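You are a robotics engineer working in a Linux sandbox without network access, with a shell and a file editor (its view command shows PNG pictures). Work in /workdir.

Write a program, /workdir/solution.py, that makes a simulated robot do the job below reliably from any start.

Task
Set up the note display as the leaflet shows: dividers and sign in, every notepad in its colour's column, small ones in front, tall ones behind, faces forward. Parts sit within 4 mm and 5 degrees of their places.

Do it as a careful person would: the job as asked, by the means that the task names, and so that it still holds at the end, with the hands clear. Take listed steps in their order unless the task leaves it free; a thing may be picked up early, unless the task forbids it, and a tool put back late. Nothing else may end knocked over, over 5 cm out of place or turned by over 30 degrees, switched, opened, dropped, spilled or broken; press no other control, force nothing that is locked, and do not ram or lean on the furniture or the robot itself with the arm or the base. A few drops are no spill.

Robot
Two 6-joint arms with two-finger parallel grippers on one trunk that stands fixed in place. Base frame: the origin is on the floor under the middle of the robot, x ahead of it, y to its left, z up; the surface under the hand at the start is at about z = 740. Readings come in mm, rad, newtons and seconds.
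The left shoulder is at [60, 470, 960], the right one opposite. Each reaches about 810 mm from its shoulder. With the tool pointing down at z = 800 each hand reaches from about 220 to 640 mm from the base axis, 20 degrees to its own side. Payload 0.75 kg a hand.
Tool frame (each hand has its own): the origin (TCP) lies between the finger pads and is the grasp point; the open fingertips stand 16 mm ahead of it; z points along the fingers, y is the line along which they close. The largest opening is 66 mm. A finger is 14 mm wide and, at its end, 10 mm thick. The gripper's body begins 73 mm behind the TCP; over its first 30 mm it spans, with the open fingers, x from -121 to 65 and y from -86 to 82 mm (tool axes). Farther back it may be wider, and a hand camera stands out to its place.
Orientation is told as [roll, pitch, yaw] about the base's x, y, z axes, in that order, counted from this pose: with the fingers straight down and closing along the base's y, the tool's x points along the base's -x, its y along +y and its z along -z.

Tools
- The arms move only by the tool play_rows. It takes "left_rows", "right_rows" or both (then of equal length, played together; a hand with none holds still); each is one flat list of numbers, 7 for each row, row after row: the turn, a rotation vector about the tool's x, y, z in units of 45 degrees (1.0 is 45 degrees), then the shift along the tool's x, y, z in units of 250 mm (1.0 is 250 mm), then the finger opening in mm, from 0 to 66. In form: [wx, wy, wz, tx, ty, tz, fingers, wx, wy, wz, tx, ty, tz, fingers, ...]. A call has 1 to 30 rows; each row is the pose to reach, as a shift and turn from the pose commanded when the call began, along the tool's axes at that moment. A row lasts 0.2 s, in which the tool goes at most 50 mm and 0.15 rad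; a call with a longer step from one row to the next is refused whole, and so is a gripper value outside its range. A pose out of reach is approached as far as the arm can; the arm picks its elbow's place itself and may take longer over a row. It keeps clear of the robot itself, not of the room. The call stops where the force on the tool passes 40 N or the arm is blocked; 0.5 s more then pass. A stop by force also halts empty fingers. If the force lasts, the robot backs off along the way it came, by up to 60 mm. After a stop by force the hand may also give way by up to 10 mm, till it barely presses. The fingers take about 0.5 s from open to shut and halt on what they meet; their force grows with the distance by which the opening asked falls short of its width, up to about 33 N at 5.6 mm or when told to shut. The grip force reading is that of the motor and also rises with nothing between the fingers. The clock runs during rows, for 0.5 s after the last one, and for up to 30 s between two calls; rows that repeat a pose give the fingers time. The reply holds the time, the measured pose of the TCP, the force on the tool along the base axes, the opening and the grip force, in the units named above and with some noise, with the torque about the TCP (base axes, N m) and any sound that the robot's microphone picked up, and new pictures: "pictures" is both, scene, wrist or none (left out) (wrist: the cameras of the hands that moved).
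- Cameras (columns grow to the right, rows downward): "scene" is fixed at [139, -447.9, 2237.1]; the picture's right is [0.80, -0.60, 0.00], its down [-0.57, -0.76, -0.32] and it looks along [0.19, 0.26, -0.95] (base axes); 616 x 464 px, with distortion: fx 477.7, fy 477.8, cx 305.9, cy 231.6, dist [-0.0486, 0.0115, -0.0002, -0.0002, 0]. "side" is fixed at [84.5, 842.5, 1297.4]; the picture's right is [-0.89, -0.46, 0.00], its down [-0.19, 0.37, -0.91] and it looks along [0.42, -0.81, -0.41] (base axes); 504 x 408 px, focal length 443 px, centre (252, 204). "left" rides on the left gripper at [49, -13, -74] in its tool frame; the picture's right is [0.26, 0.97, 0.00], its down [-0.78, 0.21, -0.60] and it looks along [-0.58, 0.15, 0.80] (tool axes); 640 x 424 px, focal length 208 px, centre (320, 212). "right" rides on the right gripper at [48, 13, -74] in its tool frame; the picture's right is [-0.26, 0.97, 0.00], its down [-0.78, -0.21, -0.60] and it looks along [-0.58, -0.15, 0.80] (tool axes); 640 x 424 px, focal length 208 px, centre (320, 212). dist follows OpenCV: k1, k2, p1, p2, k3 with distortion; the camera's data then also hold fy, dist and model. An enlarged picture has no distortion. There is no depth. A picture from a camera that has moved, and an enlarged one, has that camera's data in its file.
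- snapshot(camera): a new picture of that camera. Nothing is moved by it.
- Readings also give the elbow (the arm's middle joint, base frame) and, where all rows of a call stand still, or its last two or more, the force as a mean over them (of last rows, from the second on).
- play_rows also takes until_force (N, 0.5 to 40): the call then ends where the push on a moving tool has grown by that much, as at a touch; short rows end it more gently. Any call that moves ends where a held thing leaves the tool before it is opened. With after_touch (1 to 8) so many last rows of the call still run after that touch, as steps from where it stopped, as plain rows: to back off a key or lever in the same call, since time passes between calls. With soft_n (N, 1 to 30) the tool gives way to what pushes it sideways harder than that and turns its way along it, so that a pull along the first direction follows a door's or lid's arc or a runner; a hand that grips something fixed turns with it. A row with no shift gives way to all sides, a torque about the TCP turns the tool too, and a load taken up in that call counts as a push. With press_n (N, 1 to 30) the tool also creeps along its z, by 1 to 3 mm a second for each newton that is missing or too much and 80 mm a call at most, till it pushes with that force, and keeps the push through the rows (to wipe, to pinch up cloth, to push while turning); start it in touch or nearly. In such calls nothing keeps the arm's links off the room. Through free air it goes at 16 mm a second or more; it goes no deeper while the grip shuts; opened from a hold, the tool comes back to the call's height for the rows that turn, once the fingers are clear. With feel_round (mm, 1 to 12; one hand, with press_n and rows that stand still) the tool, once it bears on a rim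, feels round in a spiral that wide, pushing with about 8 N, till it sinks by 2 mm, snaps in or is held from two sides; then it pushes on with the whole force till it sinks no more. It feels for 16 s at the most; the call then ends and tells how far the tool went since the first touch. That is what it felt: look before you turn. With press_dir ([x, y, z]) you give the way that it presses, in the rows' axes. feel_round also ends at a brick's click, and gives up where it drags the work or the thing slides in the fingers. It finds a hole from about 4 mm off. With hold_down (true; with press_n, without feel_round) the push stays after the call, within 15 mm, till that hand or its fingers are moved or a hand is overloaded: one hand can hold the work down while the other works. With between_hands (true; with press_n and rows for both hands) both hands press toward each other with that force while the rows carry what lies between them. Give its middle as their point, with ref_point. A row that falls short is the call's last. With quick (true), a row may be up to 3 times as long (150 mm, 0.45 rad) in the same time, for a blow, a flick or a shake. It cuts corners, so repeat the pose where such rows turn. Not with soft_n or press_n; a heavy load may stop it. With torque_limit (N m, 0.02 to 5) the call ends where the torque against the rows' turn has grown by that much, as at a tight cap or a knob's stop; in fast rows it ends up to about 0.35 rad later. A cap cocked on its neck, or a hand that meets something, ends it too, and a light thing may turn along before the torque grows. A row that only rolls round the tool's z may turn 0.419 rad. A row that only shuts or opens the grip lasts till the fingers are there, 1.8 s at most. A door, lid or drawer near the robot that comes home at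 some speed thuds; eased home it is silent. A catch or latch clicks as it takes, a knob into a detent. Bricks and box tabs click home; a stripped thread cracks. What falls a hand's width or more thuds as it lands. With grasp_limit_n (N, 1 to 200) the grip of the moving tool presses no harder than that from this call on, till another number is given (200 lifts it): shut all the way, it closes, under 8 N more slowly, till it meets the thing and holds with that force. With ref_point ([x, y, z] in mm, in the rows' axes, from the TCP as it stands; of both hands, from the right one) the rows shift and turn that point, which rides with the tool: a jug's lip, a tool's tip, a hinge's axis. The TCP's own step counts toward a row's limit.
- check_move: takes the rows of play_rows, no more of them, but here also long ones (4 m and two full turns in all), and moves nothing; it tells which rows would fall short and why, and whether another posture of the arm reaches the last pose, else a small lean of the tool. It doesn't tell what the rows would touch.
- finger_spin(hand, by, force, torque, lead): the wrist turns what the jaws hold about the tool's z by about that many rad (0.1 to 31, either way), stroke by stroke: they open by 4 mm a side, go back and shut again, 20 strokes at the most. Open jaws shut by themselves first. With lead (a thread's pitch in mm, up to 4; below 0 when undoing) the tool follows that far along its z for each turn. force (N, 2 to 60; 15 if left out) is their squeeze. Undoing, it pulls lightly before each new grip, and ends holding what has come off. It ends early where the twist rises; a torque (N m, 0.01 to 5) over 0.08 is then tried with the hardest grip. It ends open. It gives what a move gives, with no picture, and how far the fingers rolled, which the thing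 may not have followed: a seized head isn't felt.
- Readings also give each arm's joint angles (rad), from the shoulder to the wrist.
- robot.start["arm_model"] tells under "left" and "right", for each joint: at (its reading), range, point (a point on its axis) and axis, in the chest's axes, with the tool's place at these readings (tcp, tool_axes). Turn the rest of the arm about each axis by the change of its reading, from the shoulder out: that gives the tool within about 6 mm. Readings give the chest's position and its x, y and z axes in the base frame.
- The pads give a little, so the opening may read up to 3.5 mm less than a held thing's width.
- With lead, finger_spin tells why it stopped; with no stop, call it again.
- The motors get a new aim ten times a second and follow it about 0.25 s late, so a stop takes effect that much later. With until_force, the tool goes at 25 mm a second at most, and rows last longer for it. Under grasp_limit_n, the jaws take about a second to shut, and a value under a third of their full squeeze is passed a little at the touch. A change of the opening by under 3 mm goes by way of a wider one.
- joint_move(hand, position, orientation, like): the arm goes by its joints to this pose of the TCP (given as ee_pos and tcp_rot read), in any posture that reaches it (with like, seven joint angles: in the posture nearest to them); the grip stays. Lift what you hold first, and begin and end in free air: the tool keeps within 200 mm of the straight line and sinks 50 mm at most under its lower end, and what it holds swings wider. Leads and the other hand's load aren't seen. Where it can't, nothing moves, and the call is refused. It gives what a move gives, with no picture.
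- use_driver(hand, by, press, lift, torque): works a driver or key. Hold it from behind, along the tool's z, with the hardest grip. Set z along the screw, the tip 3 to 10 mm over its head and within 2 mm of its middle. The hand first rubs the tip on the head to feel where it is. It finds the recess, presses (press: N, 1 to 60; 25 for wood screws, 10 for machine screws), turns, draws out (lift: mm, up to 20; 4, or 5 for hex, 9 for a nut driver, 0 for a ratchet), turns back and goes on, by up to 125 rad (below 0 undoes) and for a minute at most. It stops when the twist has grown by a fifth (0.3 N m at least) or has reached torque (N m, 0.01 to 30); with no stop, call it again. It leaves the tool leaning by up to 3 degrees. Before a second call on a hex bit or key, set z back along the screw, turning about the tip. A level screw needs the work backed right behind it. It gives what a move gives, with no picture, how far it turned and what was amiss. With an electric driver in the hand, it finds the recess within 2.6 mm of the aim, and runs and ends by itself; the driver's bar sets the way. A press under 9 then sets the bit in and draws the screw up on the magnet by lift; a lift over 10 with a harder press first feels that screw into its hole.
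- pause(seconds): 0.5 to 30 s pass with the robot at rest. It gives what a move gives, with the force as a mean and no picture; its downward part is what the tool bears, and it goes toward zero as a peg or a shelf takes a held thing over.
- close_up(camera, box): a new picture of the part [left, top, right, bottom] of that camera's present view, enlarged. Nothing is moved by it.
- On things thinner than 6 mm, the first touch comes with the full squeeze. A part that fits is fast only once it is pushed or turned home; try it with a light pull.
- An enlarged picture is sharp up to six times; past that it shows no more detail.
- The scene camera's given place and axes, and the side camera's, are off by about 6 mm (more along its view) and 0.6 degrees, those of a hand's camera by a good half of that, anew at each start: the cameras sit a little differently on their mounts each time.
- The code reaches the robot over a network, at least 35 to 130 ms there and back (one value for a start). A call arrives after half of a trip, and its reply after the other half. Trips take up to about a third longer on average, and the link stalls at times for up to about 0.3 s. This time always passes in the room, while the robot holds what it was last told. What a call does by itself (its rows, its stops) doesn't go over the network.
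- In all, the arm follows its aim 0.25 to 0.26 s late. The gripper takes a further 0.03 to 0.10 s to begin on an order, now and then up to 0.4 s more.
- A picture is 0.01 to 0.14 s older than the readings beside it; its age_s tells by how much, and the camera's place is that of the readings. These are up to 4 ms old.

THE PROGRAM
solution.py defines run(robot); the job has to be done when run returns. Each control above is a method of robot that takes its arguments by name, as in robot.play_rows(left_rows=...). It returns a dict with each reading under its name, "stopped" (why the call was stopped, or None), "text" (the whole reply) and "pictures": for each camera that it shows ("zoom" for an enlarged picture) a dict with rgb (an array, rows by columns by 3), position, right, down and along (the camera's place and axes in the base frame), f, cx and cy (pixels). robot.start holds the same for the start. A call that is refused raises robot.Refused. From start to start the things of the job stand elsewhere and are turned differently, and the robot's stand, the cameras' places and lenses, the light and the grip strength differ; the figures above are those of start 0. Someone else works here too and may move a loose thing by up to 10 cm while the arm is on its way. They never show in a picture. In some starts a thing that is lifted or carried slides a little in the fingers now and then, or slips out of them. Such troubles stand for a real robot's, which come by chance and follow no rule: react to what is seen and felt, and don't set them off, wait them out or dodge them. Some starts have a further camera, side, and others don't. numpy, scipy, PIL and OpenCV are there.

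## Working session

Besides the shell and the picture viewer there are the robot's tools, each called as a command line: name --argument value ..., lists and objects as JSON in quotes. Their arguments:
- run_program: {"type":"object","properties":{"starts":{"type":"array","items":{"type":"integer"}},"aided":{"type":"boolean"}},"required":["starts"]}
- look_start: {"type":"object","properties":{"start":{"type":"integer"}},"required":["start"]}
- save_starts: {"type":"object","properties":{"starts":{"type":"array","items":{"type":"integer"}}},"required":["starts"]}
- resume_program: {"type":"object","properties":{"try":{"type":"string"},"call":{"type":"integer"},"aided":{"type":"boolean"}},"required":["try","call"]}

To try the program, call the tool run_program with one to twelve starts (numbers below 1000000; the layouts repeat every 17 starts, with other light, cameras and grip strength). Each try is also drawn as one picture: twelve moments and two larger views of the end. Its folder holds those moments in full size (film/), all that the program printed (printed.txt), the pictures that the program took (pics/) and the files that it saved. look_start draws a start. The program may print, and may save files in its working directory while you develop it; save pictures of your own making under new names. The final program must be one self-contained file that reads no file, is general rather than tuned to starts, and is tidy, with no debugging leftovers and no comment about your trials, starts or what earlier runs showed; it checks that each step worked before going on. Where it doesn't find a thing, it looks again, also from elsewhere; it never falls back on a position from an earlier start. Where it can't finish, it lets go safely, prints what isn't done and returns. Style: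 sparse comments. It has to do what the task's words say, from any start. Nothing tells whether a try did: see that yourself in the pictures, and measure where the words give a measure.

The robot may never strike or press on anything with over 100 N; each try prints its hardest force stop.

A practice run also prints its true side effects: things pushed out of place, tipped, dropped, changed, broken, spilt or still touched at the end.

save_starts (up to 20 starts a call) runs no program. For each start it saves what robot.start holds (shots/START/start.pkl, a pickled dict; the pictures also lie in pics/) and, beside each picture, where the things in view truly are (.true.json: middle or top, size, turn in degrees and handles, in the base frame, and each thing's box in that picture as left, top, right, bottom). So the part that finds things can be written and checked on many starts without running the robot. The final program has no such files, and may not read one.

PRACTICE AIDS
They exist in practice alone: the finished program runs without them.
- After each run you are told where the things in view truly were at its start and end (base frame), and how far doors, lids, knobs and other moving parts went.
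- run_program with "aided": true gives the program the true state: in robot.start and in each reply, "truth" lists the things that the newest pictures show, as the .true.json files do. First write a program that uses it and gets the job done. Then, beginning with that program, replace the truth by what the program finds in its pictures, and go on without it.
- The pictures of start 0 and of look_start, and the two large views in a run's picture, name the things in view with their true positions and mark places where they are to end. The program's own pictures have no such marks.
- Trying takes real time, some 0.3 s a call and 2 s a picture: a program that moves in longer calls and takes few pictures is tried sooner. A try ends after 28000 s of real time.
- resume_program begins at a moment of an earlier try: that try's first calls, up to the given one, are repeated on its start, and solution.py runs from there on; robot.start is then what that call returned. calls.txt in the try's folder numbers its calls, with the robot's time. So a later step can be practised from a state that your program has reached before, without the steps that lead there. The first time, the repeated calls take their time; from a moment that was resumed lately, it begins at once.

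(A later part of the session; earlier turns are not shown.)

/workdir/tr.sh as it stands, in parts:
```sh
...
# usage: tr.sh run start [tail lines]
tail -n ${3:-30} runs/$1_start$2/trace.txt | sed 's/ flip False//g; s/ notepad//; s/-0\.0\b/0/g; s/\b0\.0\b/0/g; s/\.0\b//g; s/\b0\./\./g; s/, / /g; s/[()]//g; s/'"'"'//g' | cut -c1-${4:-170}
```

```bash
cd /workdir; sed -n 30,130p runs/042_start54/trace.txt | sed 's/ flip False//g; s/ notepad//; s/-0\.0\b/0/g; s/\b0\.0\b/0/g; s/\.0\b//g; s/\b0\./\./g; s/, / /g; s/[()]//g' | cut -c1-150
```

```text
labels ['yellow' 'blue' 'green' 'pink'] 1 8
  route right 3 0 3 2 [25 25]
  arrived right [.1 -.2 .1 -.3 0 -.2] [.5 -.4 2.1 .4 1.3 -.8]
PLAN sign 5.76 |l tilt -30 lean 0 roll 1 th 4 at [0 0 60] |r tilt 60 lean 0 roll -1 th 4 at [0 -50 60] [0 1.5] [428.1 47.9 914.1]
  route left 2 0 2 2 [25 20.6]
  arrived left [-.1 0 .1 -.1 1.2 -.1] [.5 .3 2 -.5 .5 .8]
  clear 30
  look left .8 [-.2 1 .8 -.9 -.6 .7] [.85 [0 .2 0 0 0 0] 'T[1.6 .4 .3]'] 9
  settled 0 [.3 -.1 .2 1.5 -.2 -.1]
  settled 2 [-.4 .4 -.5 -.7 -.4 .4]
CLOSED sign 3.1 32.6 [-.6 -.3 0 .1 .5 .8]
  look left .76 [.5 .4 .1 .4 -.9 -.3] [.79 [-.1 .2 .2 -.1 -.1 -.7] 'T[1.3 .9 -1.5]'] 10
  settled 0 [.1 -.4 .2 .6 .7 1.8]
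  settled 2 [-.2 .3 -.4 -.9 -.1 -2.3]
  look left .79 [.2 0 0 .3 .4 0] [.83 [-.1 .2 0 -.1 -.1 -.3] 'T[.6 .7 -2]'] 11
  route left 1.27 0 1.27 4 [25 25]
  arrived left [-.1 -.3 .3 -.7 -.1 -1.2] [.7 .4 1.3 .5 1.1 -1]
  post right 1.22 [428.1 47.9 956.2] [263.5 -12 1069.5]
  route right 3 0 3 2 [25 25]
  arrived right [.4 0 -.1 .5 -.3 1.4] [1.5 .2 1.6 -.9 1.1 1.4]
  look right .78 [.1 -.2 .7 .1 -3.2 .9] [] 12
  look left .42 [-1.1 2.1 .8 3.7 .9 -3] [.71 [-1.2 0 .1 .6 -1.6 -.3] 'T[1.3 1.1 -.1]'] 13
  look right .79 [-.2 .1 .2 -2 .2 -.1] [.82 [-1.2 0 .1 .6 -1.6 -.3] 'T[1.3 1.1 -.1]'] 14
  look left .4 [-1 1.9 .8 4 1.3 -3.6] [.73 [-1 .1 .2 .6 -1.7 -.7] 'T[1.8 1.4 -1]'] 15
  look right .79 [-.2 .1 .2 -2.4 .7 0] [.82 [-1 .1 .2 .6 -1.7 -.7] 'T[1.8 1.4 -1]'] 16
  look left .46 [-1.1 2.1 1.1 4 1.1 -3.3] [.71 [-1.4 -.1 .2 .7 -1.7 -.2] 'T[1.6 1.6 -.9]'] 17
  look right .79 [-.2 0 .2 -2.1 1.1 -.1] [.81 [-1.4 -.1 .2 .7 -1.7 -.2] 'T[1.6 1.6 -.9]'] 18
TROUBLE the sign is not seen in the hand [33.4 3.1 0 65.7] [428.3 47.5 915.5] call 70
  route right 3 0 3 2 [25 25]
  arrived right [.2 .1 0 .4 0 -.3] [.5 -.4 2.1 .4 1.3 -.8]
  route left 3 0 3 2 [25 25]
  arrived left [-.1 .3 -.2 1 -.6 .6] [.7 .4 1.2 .6 1.1 -1]
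  post right 1.21 [417.6 17.5 1028.6] [253 -42.4 1141.9]
  route right 3 0 3 2 [25 25]
  arrived right [0 -.1 -.1 .6 -.8 .2] [1.5 0 1.5 -.8 1.2 1.3]
  look right .79 [0 0 0 2.7 -2.5 -.9] [] 19
  look left .47 [-.6 1.3 .9 1.4 -.3 -5.9] [.8 [-.7 -.3 .1 1.4 -2.1 -1.5] 'T[1.8 1.6 0]'] 20
  look right .79 [.1 .4 .1 -3.6 1.4 1.1] [.82 [-.7 -.3 .1 1.4 -2.1 -1.5] 'T[1.8 1.6 0]'] 21
  look left .69 [-.6 .9 .6 2 -.5 -3.8] [.78 [-.2 -.7 .1 1 -1.5 .6] 'T[.9 .9 -1]'] 22
  look right .79 [0 0 .1 -1.7 1.7 .5] [.82 [-.2 -.7 .1 1 -1.5 .6] 'T[.9 .9 -1]'] 23
PLAN sign 5.28 |l tilt -30 lean 0 roll 1 th 3.4 at [0 1 60] |r tilt 60 lean 0 roll -1 th 4 at [0 -50 60] [0 1.5] [428.3 47.5 914.2]
  route right 3 0 3 2 [25 25]
  arrived right [0 .2 0 -.5 .1 .2] [.5 -.4 2 .4 1.3 -.8]
  route left 3 0 3 2 [25 25]
  arrived left [0 .2 0 .2 .1 1.2] [.7 .5 1.2 .5 1.1 -1]
  post right 1.22 [428.3 47.5 956.3] [253.8 32.2 1069.6]
  route right 3 0 3 2 [25 25]
  arrived right [.4 .3 0 1.9 -.4 .9] [1.5 .4 1.2 -.9 1.4 1.5]
  look right .78 [-.2 .8 .4 -6.2 -.9 -1.2] [] 24
  look left .79 [.5 .8 -.7 3.6 2.2 4.2] [.76 [0 -.2 .1 .3 1 .1] 'T[2.2 -.1 -.1]'] 25
  look right .79 [.2 -.5 -.1 3.2 1.2 1] [.83 [0 -.2 .1 .3 1 .1] 'T[2.2 -.1 -.1]'] 26
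INHAND 33.1 [.2 0 0 -.9 -.1 .7]
  route right 2 0 2 4 [25 19.4]
  arrived right [0 -.2 -.3 -.3 -1.2 -.1] [.5 .3 1.7 1.2 .9 -1.7]
  clear 55
  look right .76 [-1.6 1.3 .4 4.2 -3.2 2.6] [.81 [-.2 .4 -.3 -.7 -.3 -.1] 'T[.6 .5 -.7]'] 27
  look left .8 [-.1 .1 0 1.7 -.2 2] [.78 [-.2 .4 -.3 -.7 -.3 -.1] 'T[.6 .5 -.7]'] 28
  look right .77 [.1 -.1 0 0 .2 .2] [.84 [-.2 .1 0 -.1 -.2 0] 'T[.5 .5 -1.2]'] 29
  look left .81 [-.1 0 0 .3 -.2 .4] [.77 [-.2 .1 0 -.1 -.2 0] 'T[.5 .5 -1.2]'] 30
  settled 0 [.1 .1 0 -.3 -.3 .9]
  settled 1 [-.1 0 .2 -.3 0 .4]
CLOSED sign 3.4 33 [.2 -.5 0 -.2 -.6 1.1]
  route left 3 0 3 2 [25 25]
  arrived left [-.1 .2 .2 .3 .4 -.4] [.5 -.4 2 .4 1.3 -.8]
  route right 2 0 2 3 [25 23]
  arrived right [0 -.2 .1 1.2 -.5 0] [.2 .8 .9 1.2 1.2 -1.6]
  post left 1.25 [605.9 -85.7 912.1] [441.3 -25.8 1025.4]
  route left 3 0 3 2 [25 25]
  arrived left [0 .1 0 .9 .7 .6] [1.1 .5 1.2 -.7 .9 1.1]
  look left .81 [0 0 -.1 1.5 -1.2 -.1] [] 31
  look right .66 [-.2 .3 .1 3.2 .1 .5] [.82 [.4 -.3 -.5 1.3 2.2 -.5] 'T[1.2 -1.1 -1.1]'] 32
  look left .8 [.1 .1 -.1 -.9 .4 .3] [.83 [.4 -.3 -.5 1.3 2.2 -.5] 'T[1.2 -1.1 -1.1]'] 33
INHAND 32.1 [-.6 -.1 0 -.2 .4 -.8]
  settled 2 [-.1 -.2 0 .1 -.5 2]
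  look right .67 [.2 -.1 0 -1.7 .4 -.2] [.82 [-.2 0 -.4 .8 .3 .6] 'T[1.5 0 -.9]'] 34
  look left .78 [.1 -.1 -.1 -1.3 -.9 -.1] [.81 [-.2 0 -.4 .8 .3 .6] 'T[1.5 0 -.9]'] 35
  settled 2 [.5 .1 .4 -.1 .2 -1.1]
  DOWN 10.3 11.92 [2.5 .1 -.1 .3 1.6 16.3]
  settled 2 [-.2 -.3 .3 -.7 -.3 1.7]
  wider right [.66 .7]
  look right .66 [-.3 0 -.2 .4 -1.9 .3] [.83 [0 .5 -.1 -.4 -.8 -.3] 'T[2.6 -.4 -1.6]'] 36
  look left .79 [.1 .1 -.1 -.9 -.3 .6] [.8 [0 .5 -.1 -.4 -.8 -.3] 'T[2.6 -.4 -1.6]'] 37
  settled 4 [-.4 0 .1 -1 0 -3.5]
  DOWN 10.3 17.19 [3.7 .4 -.1 1.5 -1 10.8]
  look right .68 [-.1 -.1 0 .5 -.2 .2] [.83 [0 .3 -.1 -.2 .4 -.6] 'T[1.7 -.7 -1.2]'] 38
  look left .79 [0 0 0 -.2 -.5 .3] [.8 [0 .3 -.1 -.2 .4 -.6] 'T[1.7 -.7 -1.2]'] 39
BLOCKED sign 1 17.3 16.48 [3.8 .7 0 1.3 -.4 9.8]
  DOWN 4.3 12.22 [3.9 .8 0 1.6 0 5.5]
  look right .71 [0 -.2 -.1 .4 .5 .7] [.81 [-.3 .2 -.5 .4 -.7 1.6] 'T[1.9 -.3 -.4]'] 40
  look left .79 [0 -.1 .1 .5 -.2 -.1] [.79 [-.3 .2 -.5 .4 -.7 1.6] 'T[1.9 -.3 -.4]'] 41
SLID IN 13.26
  DOWN 1.5 1.19 [.4 1.1 -.7 1.4 -.6 1.2]
  look right .74 [-.1 0 -.1 0 -.1 .1] [.8 [0 -.1 -.2 .4 -.1 -.5] 'T[2.1 -.5 -.3]'] 42
  look left .79 [0 0 0 0 -.1 .1] [.81 [0 -.1 -.2 .4 -.1 -.5] 'T[2.1 -.5 -.3]'] 43
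RELEASE [.4 .9 -.7 1.7 -.7 .6]
  look right .74 [0 0 -.3 -1.2 -.8 -1.6] [.82 [0 -1.2 .2 1.5 -1 .1] 'T[.4 -.5 .2]'] 44
  look left .79 [0 0 0 .2 -.1 .4] [.81 [0 -1.2 .2 1.5 -1 .1] 'T[.4 -.5 .2]'] 45
PLACED sign .81 [0 -1.2 .2 1.5 -1 .1]
clock 165.9 cpu 26.92 call 157
  route left 3 0 3 2 [25 25]
  arrived left [-.1 -.1 -.1 -.8 .6 -.7] [.5 -.4 2 .4 1.3 -.8]
```

```bash
cd /workdir; cat src/h_job.py
```

```text
# ---------------------------------------------------------------- the job

TRIES = 8


def around(part, low=None, high=None, margin=14):
    lo, hi = part.shape.lo, part.shape.hi
    zs = lo[2] - margin if low is None else low, hi[2] + margin / 2 if high is None else high
    return lambda: apply(part.world(), corners((-margin, margin), (lo[1] - margin, hi[1] + margin), zs))


def rims(part, grasp):
    """For each rim that the part meets on its way down: its height, the part's offset there, the y of the point that
    meets it, and that point's tolerances in mm and degrees. The sign goes in with one corner first."""
    first, last = MOUTHS[part.kind]
    if part.kind in ROWS:
        column = part.goal.T[1, 3]
        side_wall = [(45, shift(-3, -np.sign(column)), 0, (2, 1, 3), .8)] if abs(column) > PITCH else []
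        return [(first, shift(-3.5), 0, (2, 1, 3), .8), *side_wall, (last, shift(.3), 0, (.7, 1.2, 2.5), .7)]
    if part.kind == 'divider':
        return [(rim, shift(y=x), y, within, (.7, .7, .3)) for rim, x, y, within in (
            (first, -3, 50, (1.5, .3, 2.5)), (58.8, -3, 10, (1.5, .5, 3)), (38.9, -3, -30, (1.5, .5, 3)), (last, 0, -60, (.6, .5, 3)))]
    k = np.sign(grasp.T[1, 3] - .1 * grasp.arm.side)
    y = k * part.shape.hi[1]
    near, far = (shift(y=corner + by * k) @ turn(x=-3 * k) @ shift(y=-corner) for corner, by in ((y, -1.5), (-y, .4)))
    return [(first, near, y, (.35, 1.2, 2.5), (.7, .9, .5)), (first, far, -y, (.5, .7, 2.5), (.7, .9, .5))]


class Job:
    def __init__(self, robot):
        self.world = World(robot)
        self.planner = Planner(self.world)

    def travel(self, arm, T):
        arm.retreat = None
        if not arm.travel(self.planner.route(arm, T)) and (arm.stopped or not arm.travel(self.planner.route(arm, T))):
            raise Trouble('the arm was stopped on its way')
        trace('  arrived', arm.hand, deg(inv(T) @ arm.tool.T), arm.q)  # dev

    def rest(self, arm):
        T = shift(270, -270 * arm.side, 1060) @ turn(x=25 * arm.side) @ turn(z=70 * arm.side) @ pose(DOWN)
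        if norm(gap(arm.tool.T, T)[3:]) > 30:
            self.travel(arm, T)

    def park(self):
        for arm in self.world.arms:
            arm.grip = 66.
            self.travel(arm, self.world.park_pose(arm))

    def make_way(self, arm, *poses):
        """Sends the other hand away if it is near these poses."""
        other = self.world.other(arm)
        if other.held is None and min(norm(gap(other.tool.T, T)[3:]) for T in poses) < 380:
            self.rest(other)

    def watch(self, arm, target, normal, busy):
        arm.grip = 66.
        self.travel(arm, self.planner.post(arm, target, normal, busy))
        if not any(self.world.look([arm]).good for _ in range(2)):
            raise Trouble('the display is not in sight')

    def look_at_held(self, arms, low=None, high=None, moved=False):
        """Finds how the part lies in the first hand. That hand sees it edge on, so only a second one tells it all."""
        part = arms[0].held
        x, y, z = apply(inv(part.T), (0, 0, 16))
        if part.kind in ROWS and z < BLOCKS[part.kind] - 3 and arms[0].opening < 2:
            part.T = part.T @ shift(x - HEADERS[part.kind][0][0], 0, z - BLOCKS[part.kind] - 12)
        before, close = part.T, around(part, low, high)
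        grip, axis = apply(inv(before), (0, 0, 6)), before[1, :3]
        if len(arms) == 1:
            if self.world.look(arms, part, spread((.3, .7, .7), (.4, .3, 1), grip), close).share([part]) < .6:
                part.T = before
            return
        usual = spread((2, 1.2, 1), (.5, 2, 2), grip) if moved else spread((1, .7, .7), (.4, 1, 1), grip)
        swung = [before @ shift(*grip) @ turn(*axis * angle) @ shift(*-grip) for angle in range(-96, 97, 12)]
        swung += [T @ shift(0, *-way * part.world()[2, 1:3]) for T in swung[7:10] for way in (15, 30)]
        for doubt, region, starts, enough in ((usual, close, [before], .66), (spread((5, 1.5, 1.5), (.7, 7, 8), grip), close, [before], .66),
                                              (spread((5, 2, 2), (1, 7, 8), grip), around(part, margin=45), swung, .5)):
            part.T = before
            fit = self.world.look(arms, part, doubt, region, starts)
            if fit.good and fit.share([part], arms[1].camera) > enough and fit.weaker_share(part, arms[1].camera) > .4:
                return
        part.T = before
        raise Lost(f'the {part} is not seen in the hand')

    def check_grasp(self, grasp, part):
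        change = untwist(part.T @ grasp.T)
        trace('INHAND', grasp.arm.force, deg(inv(grasp.T) @ inv(part.T)))  # dev
        if norm(change[:3]) > 5 * DEG or norm(change[3:]) > 6:
            raise Slid(f'the {part} has slid in the fingers')

    def close_in(self, arms, part, grasp, back, doubt):
        """Brings the open fingers from a little way off to their place on the part, looking on the way."""
        arm = arms[0]

        def goal(distance=0):
            return shift(*back * (distance + 3 * grasp.across)) @ part.world() @ grasp.T

        clear = next((d for d in range(26, 55, 4) if clearance(arm.ghost(goal(d), 0), [part], 2) > 0), 55)
        arm.grip = grasp.opening
        self.travel(arm, goal(clear + 27))
        arm.retreat = arm.tool.T
        trace('  clear', clear)  # dev
        for _ in range(3):
            before = inv(arm.tool.T) @ goal()
            fit = self.world.look(arms, part, doubt, around(part))
            if not fit.good or fit.share([part], arm.camera) < .42:
                raise Trouble(f'the {part} is not where it was')
            change = gap(before, inv(arm.tool.T) @ goal())
            arm.line(goal(clear + 9))
            if norm(change[3:]) < 3 and norm(change[:3]) < 2 * DEG:
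                break
        across = np.abs(goal()[:3, 1]) ** 2
        arm.settle(goal(clear + 9), (0, 0, 16), 3 - 1.5 * across, 1.5, 2)
        arm.line(goal(2), step=12)
        arm.settle(goal(), (0, 0, 10), 1.4 - .6 * across, .8, 4)
        if grasp.across and not arm.line(goal(-4), step=4, touching=True):
            raise Trouble(f'the hand was stopped at the {part}')

    def seize(self, part, grasp):
        arm, T = grasp.arm, grasp.T
        if not arm.shut_on(grasp.thick):
            trace('MISSED', part, arm.opening, arm.force, deg(inv(part.world() @ T) @ arm.tool.T))  # dev
            raise Trouble(f'the fingers did not shut on the {part} as they should')
        trace('CLOSED', part, arm.opening, arm.force, deg(inv(part.world() @ T) @ arm.tool.T))  # dev
        off = untwist(inv(part.world() @ T) @ arm.tool.T) * [0, 1, 0, 1, 0, 1]
        part.parent, part.T, arm.held = arm.tool, inv(grasp.T @ twist(off)), part

    def pick(self, part, grasp):
        """Takes the part and draws it straight out of its slot, or away from what it leans on."""
        arm, racked = grasp.arm, part.parent is part.rack
        self.make_way(arm, part.world() @ grasp.T, arm.tool.T)
        doubt = spread((.3, 1.5, .7), (1, .7, .3)) if racked else spread(1, 1, part.shape.hi[2] / 2 * UP)
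        part.missed.append(grasp)
        self.close_in([arm], part, grasp, grasp.entry, doubt)
        self.seize(part, grasp)
        part.missed.pop()
        arm.retreat = shift(*grasp.exit) @ arm.tool.T
        within = (.7, 1.2, 5) if part.kind in ROWS else (1.2, .7, 5)
        for height in (11, 24, 45) if racked else ():
            def goal():
                return raised(part.rack.T @ part.home, height) @ inv(part.T)

            arm.line(goal(), step=4)
            if height == 11:
                self.look_at_held([arm])
            if height < 45:
                arm.settle(goal(), part.T[:3, 3], within, 1., 3, touching=height < 20)
        if not racked:
            arm.line(arm.retreat, step=5, touching=True)
        self.look_at_held([arm])

    def pass_on(self, part, give, take, spot):
        giver, taker = give.arm, take.arm
        self.make_way(giver, spot @ give.T)
        self.travel(giver, spot @ inv(part.T))
        self.watch(taker, apply(spot, (0, 0, part.shape.hi[2] / 2)), spot[:3, 0], giver.ghost_at(giver.q))
        self.look_at_held([giver, taker], moved=True)
        self.check_grasp(give, part)
        self.close_in([taker, giver], part, take, -(part.world() @ take.T)[:3, 2],
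                      spread((.3, .7, .7), (.5, .4, .7), give.T[:3, 3]))
        self.seize(part, take)
        giver.held, giver.retreat, taker.retreat = None, giver.tool.T @ shift(z=-75), None
        giver.squeeze(give.opening + 6)
        giver.withdraw(15)

    def put(self, part, grasp):
        """Lowers the part past one rim after the other, looking before each, and lets it go."""
        arm, E, (first, last) = grasp.arm, grasp.ending, MOUTHS[part.kind]
        arms, G = [arm, self.world.other(arm)], part.goal.world()
        stages = rims(part, grasp)

        def goal(height, offset=np.eye(4)):
            return G @ shift(z=height - E[2, 3]) @ offset @ E @ inv(part.T)

        def height(y=0):
            return apply(inv(G) @ part.world(), (0, y, 0))[2]

        def point(y):
            return apply(part.T, (0, y, 0))

        def descend(to, offset, y, within, degrees):
            arm.nudge(goal(to, offset), point(y), within, degrees, touching=True)
            trace('  DOWN', to, height(y), deg(inv(G) @ part.world()))  # dev
            return height(y) < to + 3.5

        self.make_way(arm, goal(0), arm.tool.T)
        self.travel(arm, shift(-2) @ goal(first + 24, stages[0][1]))
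        arm.retreat = arm.tool.T
        self.watch(arms[1], raised(G, first)[:3, 3], G[:3, 0], arm.ghost_at(arm.q) + arm.ghost_at(arm.posture(goal(0))))
        self.look_at_held(arms, -40, moved=True)
        self.check_grasp(grasp, part)
        for k, (rim, offset, y, within, degrees) in enumerate(stages):
            way_down = shift(-2.8) if part.kind in ROWS and rim == last else np.eye(4)
            firmer = 6 * (part.kind == 'sign' and k > 0)
            for attempt in range(6):
                if height(y) > rim + 9:
                    if k > 0:
                        arm.settle(goal(height(y), way_down @ offset), point(y), np.add(within, (2, .5, 9)), 1.5, 2, touching=True)
                    arm.line(goal(rim + 5, way_down @ offset), step=8, touching=k > 0)
                if height(y) < rim + 16:
                    arm.settle(goal(rim + 4, offset), point(y), within, degrees, 2, touching=k > 0)
                    self.look_at_held(arms, -25, 45)
                    arm.settle(goal(rim + 4, offset), point(y), within, degrees, 4, touching=k > 0)
                    if descend(rim - 7, offset, y, within, degrees):
                        break
                self.look_at_held(arms, -25, 45, moved=True)
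                trace('BLOCKED', part.kind, k, rim, height(y), deg(inv(G) @ part.world()))  # dev
                if abs(height(y) - rim - 1) < 4 + firmer / 3:
                    descend(rim - 7 - firmer, offset, y, within, degrees)
                    if height(y) < rim - 3:
                        self.look_at_held(arms, -25, 45, moved=True)
                        trace('SLID IN', height(y))  # dev
                if height(y) < rim - 3:
                    break
                arm.line(goal(max(rim, height(y)) + 5, offset), step=8, touching=True)
            else:
                raise Trouble(f'the {part} does not go in')
        for attempt in range(3):
            descend(E[2, 3], np.eye(4), 0, (1, 1, 2), .7)
            self.look_at_held(arms, 0, moved=attempt > 0)
            if height() < min(E[2, 3] + 5 + 2.5 * attempt, last - 3):
                break
        else:
            raise Trouble(f'the {part} does not go in')
        trace('RELEASE', deg(inv(G) @ part.world()))  # dev
        arm.held, arm.retreat = None, raised(arm.tool.T, 45)
        part.parent, part.T = part.goal, np.eye(4)
        arm.squeeze(grasp.parting)
        arm.withdraw(12)
        fit = self.world.look(arms, part, spread((1, 3, 1), (1.5, 1.5, 3)), around(part, 0))
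        trace('PLACED', part, fit.share([part]), deg(part.T))  # dev
        if fit.share([part]) < .55 or not part.seated():
            raise Trouble(f'the {part} does not stand right')

    def carry(self, part):
        grasps, spots = self.planner.plan(part)
        if grasps and grasps[0].arm.held is None:
            self.pick(part, grasps[0])
            if grasps[0].across:
                if not self.show(grasps[0].arm):
                    raise Trouble(f'the {part} slipped out of the fingers')
                grasps, spots = self.planner.plan(part)
        if grasps is None:
            raise Trouble(f'no grasp found for the {part}')
        for give, take, spot in zip(grasps, grasps[1:], spots):
            self.pass_on(part, give, take, spot)
        self.put(part, grasps[-1])

    def show(self, arm):
        """Holds a part up for the other hand to see, and tells whether it is still there."""
        part, other = arm.held, self.world.other(arm)
        tilt = (55, 25, 40)[part.tries % 3] * arm.side
        T = shift(self.world.display.T[0, 3] - 110, -30 * arm.side, 1060) @ turn(x=tilt) @ turn(z=90 * arm.side) @ pose(DOWN)
        self.make_way(arm, T, arm.tool.T)
        self.travel(arm, T)
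        self.watch(other, apply(part.world(), part.middle), part.world()[:3, 0], arm.ghost_at(arm.q))
        try:
            self.look_at_held([arm, other], moved=True)
        except Lost:
            if arm.opening > 2 or arm.force > 1.15 * arm.empty_force:
                raise
            arm.held = None
        return arm.held is part

    def survey_place(self, point, size=90):
        """Views from up to four sides of a place, by the hands' cameras."""
        world, views = self.world, []
        for arm in sorted(world.arms, key=lambda a: -norm(a.joints.shoulder - point)):
            self.make_way(arm, shift(*point), arm.tool.T)
            for normal in ((1, 0, -.6), (0, arm.side, -.6)):
                try:
                    self.watch(arm, point, normal / norm(normal), world.other(arm).bodies)
                except Trouble:
                    continue
                if all(norm(gap(view.camera.T, arm.camera.world())[3:]) > 25 for view in views):
                    views += world.still_view(arm, point + corners((-size, size), (-size, size), (-30, 90)))
        return views

    def seek_rack(self, rack):
        """Looks with the hands' cameras for a rack that the scene camera did not show, keeping them off its side of the table."""
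        world = self.world
        xs, ys, yaws = world.window(rack)
        world.room.append(Node(np.eye(4), None, Shape([box(xs + [-70, 70], ys + [-60, 60], (TABLE, TABLE + 140), 'mask')], 40.)))
        views = self.survey_place(np.r_[xs.mean(), ys.mean(), TABLE + 40], 170)
        self.park()
        world.room.pop()
        world.find_rack(rack, views)

    def seek(self, part, last):
        """Finds a part that isn't where it should be: in the patches of its colours on the table, or in one of its slots."""
        world, outline = self.world, Outline(part)
        part.missing |= any(part.parent is arm.tool for arm in world.arms)
        self.park()
        if part.parent is part.rack:
            world.follow_rack(part.rack)
        part.missing, part.parent, part.T = True, None, last
        overview = list(zip(world.table_views(), world.first_clues))
        way = np.linspace(*(apply(T, part.middle) for T in (part.slots()[0] if part.sighted is None else part.sighted, last)), 20)
        places = [spot for view, before in overview for spot in world.clues(view, outline.stuffs, before).spots()]
        places += [(3000, apply(T, part.middle)) for T in part.slots()]
        places = [(area / (1 + (norm((way - point)[:, :2], axis=1).min() / 90) ** 2), point)
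                  for area, point in places + [(300, np.r_[end[:2], TABLE]) for end in way[::19]]]
        tried, best = [], (.65, None, [])
        trace('SEEK', part, way[0], last[:3, 3], [(round(a), p.round().tolist()) for a, p in sorted(places, key=lambda place: -place[0])[:6]])  # dev
        for weight, point in sorted(places, key=lambda place: -place[0]):
            if len(tried) < 6 and best[0] < 1.3 - .1 * len(tried) and all(norm(point - other) > 60 for other in tried):
                tried.append(point)
                views = self.survey_place(point)
                if views:
                    world.review(views, world.parts_near(point))
                    clues = [world.clues(view, outline.stuffs, before) for view, before in [(view, None) for view in views] + overview
                             if view.inside(view.pixel(point), 30)]
                    best = max(best, (*world.locate(outline, clues, point, last), views), key=lambda b: b[0])
        if best[1] is None:
            raise Trouble(f'the {part} was not found')
        part.missing, part.T, part.sighted = False, best[1], best[1]
        part.lodge()
        world.review(best[2], [other for other in world.parts_near(best[1][:3, 3]) if other is not part])
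        trace('FOUND', part, best[0], 'rack' if part.parent is part.rack else 'goal' if part.parent is part.goal else 'astray', deg(part.world()), truth_error(part))  # dev
        keep('found', self, part)  # dev

    def prop_up(self, part):
        """Pushes a pad that leans on its neighbour, and that neighbour, toward upright with the shut fingers."""
        push, length = self.planner.push(part)
        arm, T, way = push.arm, part.world() @ push.T, push.exit
        trace('PUSH', part, describe(push), length)  # dev
        self.make_way(arm, T, arm.tool.T)
        arm.grip = 1.
        self.travel(arm, raised(T, 45))
        arm.retreat = arm.tool.T
        if not self.world.look([arm], close=around(part)).good:
            raise Trouble(f'the {part} is not in sight')
        arm.line(T, step=10)
        arm.settle(T, (0, 0, 16), (2, 3, 1.5), 2, 3, touching=True)
        arm.line(shift(*way * length) @ T, step=3, touching=True)
        arm.retreat = shift(*way * (length - 4) + 50 * UP) @ T

    def recover(self, part):
        """Frees the hands, and finds out where the part is."""
        for arm in sorted(self.world.arms, key=lambda a: a.held is part):
            arm.withdraw()
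        last = part.world()
        if not any(arm.held is part and self.show(arm) for arm in self.world.arms):
            self.seek(part, last)
            if self.world.prop_of(part):
                self.prop_up(part)
                self.free_hands()
                self.seek(part, part.world())
        part.doubtful = False

    def lay_down(self, arm):
        """Sets what the hand holds on a free patch of the table."""
        part, options = arm.held, []
        for x, y, tilt in itertools.product((-165, -130), range(-160, 161, 40), (0, 25, 50, -25)):
            T = shift(*self.world.display.T[:2, 3] + (x, y), 0) @ turn(x=tilt * arm.side) @ turn(z=90 * arm.side) @ pose(DOWN)
            T = raised(T, TABLE + 2 - apply(T @ part.T, part.shape.probes)[:, 2].min())
            room = min(clearance(arm.ghost(T, 20), self.planner.obstacles(part)),
                       clearance([Node(T @ part.T, None, part.shape)], self.world.things()[:1] + self.world.racks))
            if all(arm.best_posture(raised(T, height)) is not None for height in (0, 60)):
                options.append((room - arm.joints.stretch(T) / 100, len(options), T))
        for room, i, T in sorted(options, reverse=True)[:6]:
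            try:
                self.make_way(arm, T, arm.tool.T)
                self.travel(arm, raised(T, 50))
            except Trouble:
                continue
            arm.line(T, step=8, touching=True)
            part.attach(None)
            arm.held, arm.retreat = None, raised(T, 60)
            return arm.withdraw()
        raise Trouble(f'no place found to set the {part} down')

    def do(self, part):
        """Works on one part till it is seated or has had all its tries."""
        while part.tries < TRIES and not part.seated():
            part.tries += 1
            try:
                if part.doubtful:
                    self.recover(part)
                if not part.seated():
                    self.carry(part)
            except (Trouble, ValueError, self.world.robot.Refused) as trouble:
                part.doubtful, part.trouble = not isinstance(trouble, Slid), trouble
                if not isinstance(trouble, Trouble): trace('TROUBLE!', __import__('traceback').format_exc())  # dev
                trace('TROUBLE', trouble, [(a.force, a.opening) for a in self.world.arms], part.world()[:3, 3], 'call', TRUTH['n'])  # dev
        self.free_hands()
        trace('clock', self.world.robot.pause(seconds=.5)['clock'], 'cpu', time.process_time(), 'call', TRUTH['n'])  # dev

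    def free_hands(self):
        for arm in sorted(self.world.arms, key=lambda a: a.held is not None):
            arm.least_force = -np.inf
            arm.withdraw()
            if arm.held:
                self.lay_down(arm)

    def view_display(self, arm, point):
        D = self.world.display.T
        self.make_way(arm, D)
        self.watch(arm, apply(D, point), D[:3, 0], self.world.other(arm).bodies)

    def check(self):
        """Looks the display over with both hands."""
        world, views = self.world, []
        for arm in world.arms:
            self.view_display(arm, (0, -70 * arm.side, 190))
            views += world.still_view(arm, apply(world.display.T, corners((-60, 80), (20 * arm.side, -180 * arm.side), (30, 240))))
        trace('CHECK', [overlay('check', v, world.things(), world.things()) for v in views])  # dev
        world.review(views, [part for part in world.parts if part.seated()])

    def prepare(self):
        """Finds everything on the table and lists the parts in their order."""
        world, readings = self.world, []
        world.survey()
        for arm in world.arms:
            world.calibrate(arm)
        for rack in world.racks:
            if rack.missing:
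                self.seek_rack(rack)
        world.first_clues = [world.clues(view) for view in world.table_views()]
        for arm in world.arms:
            self.view_display(arm, (-76, -40 * arm.side, 17))
            readings.append(world.read_labels(arm))
            self.rest(arm)
        return world.assign(max(readings, key=lambda r: r[1])[0])

    def run(self):
        order = self.prepare()

        def due():
            return next((part for part in order if part.tries < TRIES and not part.seated()), None)

        try:
            while due():
                self.do(due())
                if not due():
                    self.check()
        finally:
            for arm in self.world.arms:
                self.rest(arm)


def run(robot):
    robot = Spy(robot)  # dev
    job = Job(robot)
    try:
        job.run()
    except (Trouble, ValueError, robot.Refused) as trouble:
        print('Stopped:', trouble)
        trace('STOPPED', trouble)  # dev
    for part in job.world.parts:
        if not part.seated():
            print(f'Not done: the {part} ({part.trouble})')
    dump()  # dev
```

```bash
cd /workdir; ./build.sh src/g_plan.py src/h_job.py src/t_giveup.py; tail -100 solution.py | head -40
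```

```text
    dump()  # dev


_run = run
def run(robot):
    global TRIES
    TRIES = 2
    _put = Job.put
    def put(self, part, grasp):
        self.make_way(grasp.arm, part.goal.world(), grasp.arm.tool.T)
        self.travel(grasp.arm, raised(part.goal.world(), MOUTHS[part.kind][0] + 25) @ inv(part.T))
        raise Trouble('forced')
    Job.put = put
    _assign = World.assign
    World.assign = lambda self, c: [_assign(self, c)[k] for k in (0, 15)]
    _run(robot)


import time, pickle, os, re
np.set_printoptions(suppress=True, linewidth=200)
T00 = time.process_time()
LOGF = open('trace.txt', 'w') if os.path.basename(os.getcwd()) != 'workdir' else None
def trace(*a):
    a = [str(x).replace("np.float64", "") if isinstance(x, list) else x for x in a]
    print(file=LOGF, flush=True, *[np.round(x, 1).tolist() if isinstance(x, np.ndarray) else round(float(x), 2) if isinstance(x, (float, np.floating)) else x for x in a])
def deg(T):
    return untwist(T) * np.repeat([1 / DEG, 1], 3)
SHOT = [0]
def overlay(tag, view, bodies, only=None, sc=1.5):
    im = (255 * (np.clip(view.image[:, :, ::-1], 0, 255) / 255) ** .7).astype(np.uint8); im = cv2.resize(im, None, fx=sc, fy=sc, interpolation=cv2.INTER_CUBIC)
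    m = Marks(view, bodies, 5, only)
    if len(m.px):
        o, w = m.edges(3); ok = ((np.abs(o) < 1.2) & (w > .1)).any(1)
        for p, k in zip(m.px, ok): cv2.circle(im, tuple(int(v) for v in np.round(((p + .5) * sc - .5) * 16)), 14, (0, 255, 0) if k else (0, 0, 255), -1, cv2.LINE_AA, 4)
    SHOT[0] += 1; os.makedirs('ov', exist_ok=True); cv2.putText(im, '%d %s' % (SHOT[0], tag), (5, 18), 0, .6, (0, 255, 255), 1, cv2.LINE_AA)
    cv2.imwrite('ov/%03d.jpg' % SHOT[0], im)
    return SHOT[0]
MOVES = []
TRUTH = {}
class Spy:
```

run_program --starts '[48]' --aided true

```text
start 48: the program ran to its end; ended at 235 s after 149 calls; force stops 0; side effects: note sign on the floor; picture: runs/043_start48/film.png
truly, at the start (base frame, mm): small bagged notepad middle [412.0, 181.0, 784.0], turned -93.0 degrees; small bagged notepad middle [452.0, 179.0, 784.0], turned -93.0 degrees; square bagged notepad middle [492.0, 178.0, 796.0], turned -93.0 degrees; square bagged notepad middle [532.0, 176.0, 796.0], turned -93.0 degrees; tall bagged notepad middle [572.0, 174.0, 812.0], turned -93.0 degrees; tall bagged notepad middle [612.0, 172.0, 812.0], turned -93.0 degrees; small bagged notepad middle [368.0, -335.0, 784.0], turned -91.0 degrees; small bagged notepad middle [408.0, -336.0, 784.0], turned -91.0 degrees; square bagged notepad middle [448.0, -336.0, 796.0], turned -91.0 degrees; square bagged notepad middle [488.0, -337.0, 796.0], turned -91.0 degrees; tall bagged notepad middle [528.0, -338.0, 812.0], turned -91.0 degrees; tall bagged notepad middle [568.0, -338.0, 812.0], turned -91.0 degrees; display divider middle [534.0, -432.0, 805.0], turned -91.0 degrees; display divider middle [534.0, -462.0, 805.0], turned -91.0 degrees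; display divider middle [533.0, -492.0, 805.0], turned -91.0 degrees; header sign middle [487.0, 278.0, 788.0], turned -1.0 degrees
truly, at the end (base frame, mm): small bagged notepad middle [412.0, 181.0, 784.0], turned -93.0 degrees; small bagged notepad middle [452.0, 179.0, 784.0], turned -93.0 degrees; square bagged notepad middle [492.0, 178.0, 796.0], turned -93.0 degrees; square bagged notepad middle [532.0, 176.0, 796.0], turned -93.0 degrees; tall bagged notepad middle [572.0, 174.0, 812.0], turned -93.0 degrees; tall bagged notepad middle [612.0, 172.0, 812.0], turned -93.0 degrees; small bagged notepad middle [368.0, -335.0, 784.0], turned -91.0 degrees; small bagged notepad middle [408.0, -336.0, 784.0], turned -91.0 degrees; square bagged notepad middle [448.0, -336.0, 796.0], turned -91.0 degrees; square bagged notepad middle [488.0, -337.0, 796.0], turned -91.0 degrees; tall bagged notepad middle [528.0, -338.0, 812.0], turned -91.0 degrees; tall bagged notepad middle [568.0, -338.0, 812.0], turned -91.0 degrees; display divider middle [367.0, -55.0, 799.0], turned -1.0 degrees; display divider middle [534.0, -461.0, 805.0], turned -91.0 degrees; display divider middle [533.0, -491.0, 805.0], turned -91.0 degrees; header sign middle [237.0, 88.0, 42.0], turned -157.0 degrees
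Not done: the pink small notepad (it is not in its place)
Not done: the blue small notepad (it is not in its place)
Not done: the green square notepad (it is not in its place)
Not done: the yellow square notepad (it is not in its place)
Not done: the blue tall notepad (it is not in its place)
Not done: the pink tall notepad (it is not in its place)
Not done: the yellow small notepad (it is not in its place)
Not done: the green small notepad (it is not in its place)
Not done: the pink square notepad (it is not in its place)
Not done: the blue square notepad (it is not in its place)
Not done: the green tall notepad (it is not in its place)
Not done: the yellow tall notepad (it is not in its place)
Not done: the divider (forced)
Not done: the divider (it is not in its place)
Not done: the divider (it is not in its place)
Not done: the sign (forced)
```

View /workdir/runs/043_start48/film.png

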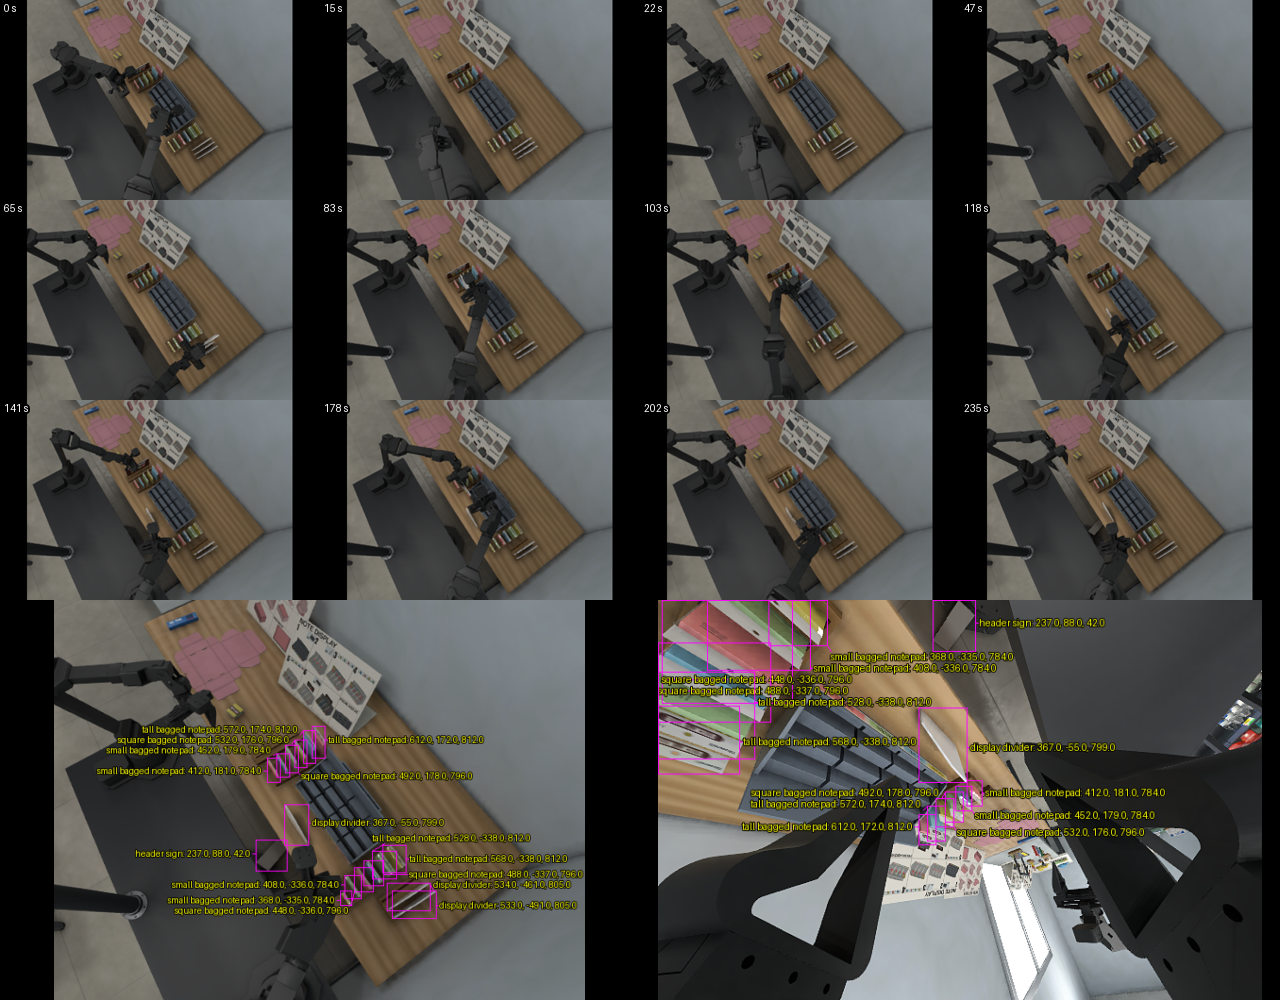

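```bash
cd /workdir; ./tr.sh 043 48 40; tail -22 runs/043_start48/calls.txt | cut -c1-200; cat src/b_model.py
```

```text
  arrived right [-.2 0 -.2 -.4 .8 -.5] [1.5 .5 1.1 -1 1.4 1.4]
  look right .76 [-.1 .1 0 -.9 0 -.3] [] 23
  look left .74 [.3 .3 0 1 -.9 2] [.68 [0 0 .1 .2 -.1 -.1] T[1.8 .3 -.4]] 24
  look right .78 [.1 -.4 0 2.1 .7 .6] [.82 [0 0 .1 .2 -.1 -.1] T[1.8 .3 -.4]] 25
INHAND 32.9 [.1 0 .1 .1 -.2 -.2]
  route right 1.63 0 1.63 4 [25 19.4]
  arrived right [.1 0 -.1 -.4 1 .2] [.6 .3 1.7 1.2 .9 -1.8]
  clear 55
  look right .78 [-.2 .2 -.1 .7 -2.2 -.1] [.81 [-.2 .2 -.3 -.5 -.2 -.2] T[1.1 .6 -.2]] 26
  look left .75 [.2 .2 -.1 1.5 -1.2 2.2] [.69 [-.2 .2 -.3 -.5 -.2 -.2] T[1.1 .6 -.2]] 27
  look right .78 [0 -.1 -.1 0 -.1 .4] [.83 [-.1 0 0 .1 -.1 -.2] T[.9 .6 -.9]] 28
  look left .75 [0 0 0 .2 -.3 .4] [.7 [-.1 0 0 .1 -.1 -.2] T[.9 .6 -.9]] 29
  settled 0 [-.3 -.5 .3 -.8 -1.7 -.7]
  settled 0 [-.1 -.1 .1 .6 1.4 -.6]
CLOSED sign 3.1 32.8 [.1 -.1 0 -.5 -.2 -.4]
  route left 3 0 3 2 [25 25]
  arrived left [-.3 .2 -.4 2.1 3.1 .6] [.5 -.4 2 .4 1.3 -.9]
  route right 3 0 3 3 [25 25]
  arrived right [0 -.2 0 2 1.1 .9] [.3 .8 .8 1 1.3 -1.5]
TROUBLE forced [0 19.8 33.5 3.1] [602 -95.7 935.1] call 133
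  route right .82 0 .82 4 [22.4 -2.3]
  arrived right [.1 0 0 1.3 -.5 -1.3] [.4 0 2 .4 .9 -1.5]
clock 208.5 cpu 24.92 call 138
  route right 2 0 2 2 [15.2 25]
  arrived right [.3 .1 0 .9 .2 -.8] [.6 -.4 2 .3 1.3 -.8]
  post left 1.04 [525.4 -25.5 930] [396.1 -14.2 1022.2]
  route left 3 0 3 2 [25 25]
  arrived left [.1 -.1 -.1 1 -1.9 .4] [1.2 .5 1.2 -.9 1.2 1.3]
  look left .77 [-.4 .4 .1 .4 1.1 .9] [] 30
  look left .77 [0 .1 0 -.8 -.3 .1] [] 31
  route left 3 0 3 2 [25 25]
  arrived left [-.1 0 .3 -1.2 -.2 -1.3] [.5 -.4 2 .4 1.3 -.9]
  post right .99 [525 -165.5 930] [395.7 -176.8 1022.2]
  route right 3 0 3 2 [25 25]
  arrived right [-.1 -.4 .3 -1.5 1.4 -.7] [1 0 1.9 -1.1 .8 1.5]
  look right .78 [-.1 .1 -.1 .7 .3 .3] [] 32
  look right .8 [0 0 -.1 -.1 .8 -.2] [] 33
CHECK [34 35]
  route right 3 0 3 2 [25 25]
  arrived right [.4 -.2 -.3 -.3 .2 -.2] [.6 -.4 2 .3 1.3 -.8]
128 185.8 s play_rows
129 186.8 s play_rows
130 188.0 s play_rows
131 189.8 s play_rows
132 192.6 s play_rows
133 196.0 s play_rows
134 202.0 s play_rows
135 204.0 s play_rows
136 205.2 s play_rows
137 207.4 s play_rows
138 208.5 s pause
139 210.9 s play_rows
140 216.4 s play_rows
141 216.5 s snapshot
142 216.7 s snapshot
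143 216.8 s close_up
144 222.6 s play_rows
145 228.2 s play_rows
146 228.3 s snapshot
147 228.5 s snapshot
148 228.6 s close_up
149 234.6 s play_rows


# ---------------------------------------------------------------- the things
# A part's frame: origin in the middle of its lower edge, x through it (its face looks along -x), z up.

TABLE = 740.
PITCH = 88.1
TIP = 17.4
ROWS = {'tall': (29.8, 50.), 'square': (-10.2, 30.), 'small': (-50.2, 10.)}
# The top of the paper, and x and z of the header card's lower and upper edge.
BLOCKS = {'tall': 101.6, 'square': 76.7, 'small': 51.7}
HEADERS = {'tall': ((5.1, 103.8), (5.1, 132.1)), 'square': ((1, 79), (2.6, 100.2)), 'small': ((1, 54.1), (2.6, 75.3))}
# The heights above its place at which a part's lower edge meets the first and the last rim on its way down.
MOUTHS = {'tall': (70, 19), 'square': (70, 19), 'small': (60, 19.3), 'divider': (83.4, 21.5), 'sign': (17.3, 17.3)}
# The turns that leave a part's main plate as it is.
HALF_TURNS = [(180, 0, 0), (0, 180, 0), (0, 0, 180)]
SYMMETRIES = {'tall': HALF_TURNS, 'square': HALF_TURNS + [(90, 0, 0), (-90, 0, 0)], 'small': HALF_TURNS, 'sign': HALF_TURNS}
COLOURS = ('yellow', 'blue', 'green', 'pink')
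# The sides of the display on which the racks are looked for: ranges of x and y from its middle, and turns.
RACK_SIDES = (((-160, 60), (220, 320), range(-12, 13, 3)), ((-160, 60), (-320, -220), range(-12, 13, 3)),
              ((-190, 150), (-490, -320), range(-142, -37, 4)), ((-160, 80), (320, 490), range(45, 136, 3)))


def display_shape():
    inner, outer = 173.2, 179.4
    solids = [box((-76, -69.7), (-outer, outer), (0, 31.7), 'case'), box((68, 74.3), (-outer, outer), (0, 172.1), 'case'),
              box((-69.7, 68), (-inner, inner), (0, 10.2), 'floor'), box((79.9, 85), (-106.8, 106.8), (144.2, 172.1), 'case'),
              box((-76.3, -76), (-inner, inner), (5, 28.7), 'label', False)]
    wall = ((-69.7, 0), (-69.7, 39.5), (20.4, 91.4), (68, 107), (68, 0))
    for k in (-1, 1):
        solids.append(Solid([(x, k * y, z) for x, z in wall for y in (inner, outer)], 'case'))
        solids.append(box((74.3, 79.9), (k * 101, k * 106.8), (144.2, 172.1), 'case'))
    for c in range(4):
        y = (inner - c * PITCH, inner - c * PITCH - 82.1)
        for x, h in (((-69.7, -56.8), 29.3), ((-43.7, -16.8), 49.1), ((-3.7, 23.2), 69), ((36.3, 68), 93.6)):
            solids.append(box(x, y, (10.2, h), 'case'))
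        solids += [box((-16.8, -3.7), y, (10.2, 29.8), 'floor'), box((23.2, 36.3), y, (10.2, 49.9), 'floor')]
    return Shape(solids)


def pad_shape(kind):
    return Shape([box((-4.55, 4.55), (-38, 38), (1, BLOCKS[kind]), 'paper'),
                  Solid([(x + d, y, z) for x, z in HEADERS[kind] for d in (-.2, .2) for y in (-39.7, 39.7)], 'white'),
                  box((4.55, 4.6), (-38, 38), (.2 * BLOCKS[kind], BLOCKS[kind]), 'white', False)])


def finger_shape(k):
    blade = [(x, k * y, 16) for x in (-5, 5) for y in (-.1, 1.7)] + [(x, k * y, -36) for x in (-23, 16) for y in (5, 27)]
    root = [(x, k * y, z) for z, xs, ys in ((-34, (-25, 20), (3.5, 26)), (-45, (-31, 27), (4, 29)), (-74, (-31, 28), (6, 29)))
            for x in xs for y in ys]
    return Shape([Solid(blade, 'finger'), Solid(root, 'mask', False)])


SHAPES = {kind: pad_shape(kind) for kind in ROWS}
SHAPES.update({
    'display': display_shape(),
    'divider': Shape([Solid([(x, y, z) for x in (-2.4, 2.4) for y, z in
                             ((-68.2, 0), (-68.2, 45.1), (11.1, 104.1), (67.6, 116.7), (67.6, 0))], 'white')]),
    'sign': Shape([box((-2, 2), (-99.6, 99.6), (0, 84.2), 'white'), box((-2.1, -2), (-99.6, 99.6), (0, 84.2), 'print', False)]),
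    'pad rack': Shape([box((-117.9, 122.2), (-47.9, 47.9), (0, 23.3), 'rack')]
                      + [box((x - 7, x + 7), (-41.6, 41.6), (22.3, 23.35), 'hole') for x in range(-100, 101, 40)]),
    'divider rack': Shape([box((-42.9, 42.9), (-76, 79), (0, 21), 'rack')]),
    'sign rack': Shape([box((-24.9, 24.9), (-109.9, 109.9), (0, 19.3), 'rack')]),
})

# What a finger touches with is thicker at the tip than what the camera sees of it.
REACHING = {k: Shape(finger_shape(k).solids + [box((-7, 7), (0, 9.3 * k), (-2, TIP), 'mask')]) for k in (-1, 1)}
STAND = Shape([box((-200, 205), (-600, 600), (700, 850), 'mask')], 40.)
LINK = Shape([box((-38, 38), (-38, 38), (-20, 320), 'mask', False)], 8.)

# The table top, the wall and the leaflet, in the display's frame.
ROOM = [Shape([solid], 40.) for solid in (
    box((-225, 450), (-540, 900), (-30, 0), 'wood'), box((-600, 450), (-600, -545), (0, 700), 'mask'),
    Solid([(x, y, z) for x, z in ((130, 0), (280, 330), (320, 0)) for y in (170, 740)], 'mask'))]


def hand_shape(side):
    """The gripper's body in the tool frame: rail, motor, wrist, the large block with its bracket and the camera."""
    return Shape([box(x, y, z, 'mask', False) for x, y, z in (
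        ((-22, 17), (-77, 77), (-99, -74)), ((-39, 28), (-40, 40), (-130, -92)), ((-35, 35), (-32, 32), (-225, -130)),
        ((-122, -69), (-27, 27), (-135, -85)), ((-69, -39), (-22, 22), (-125, -92)),
        ((37, 63), (side * 13 - 10, side * 13 + 10), (-87, -61)))])
```

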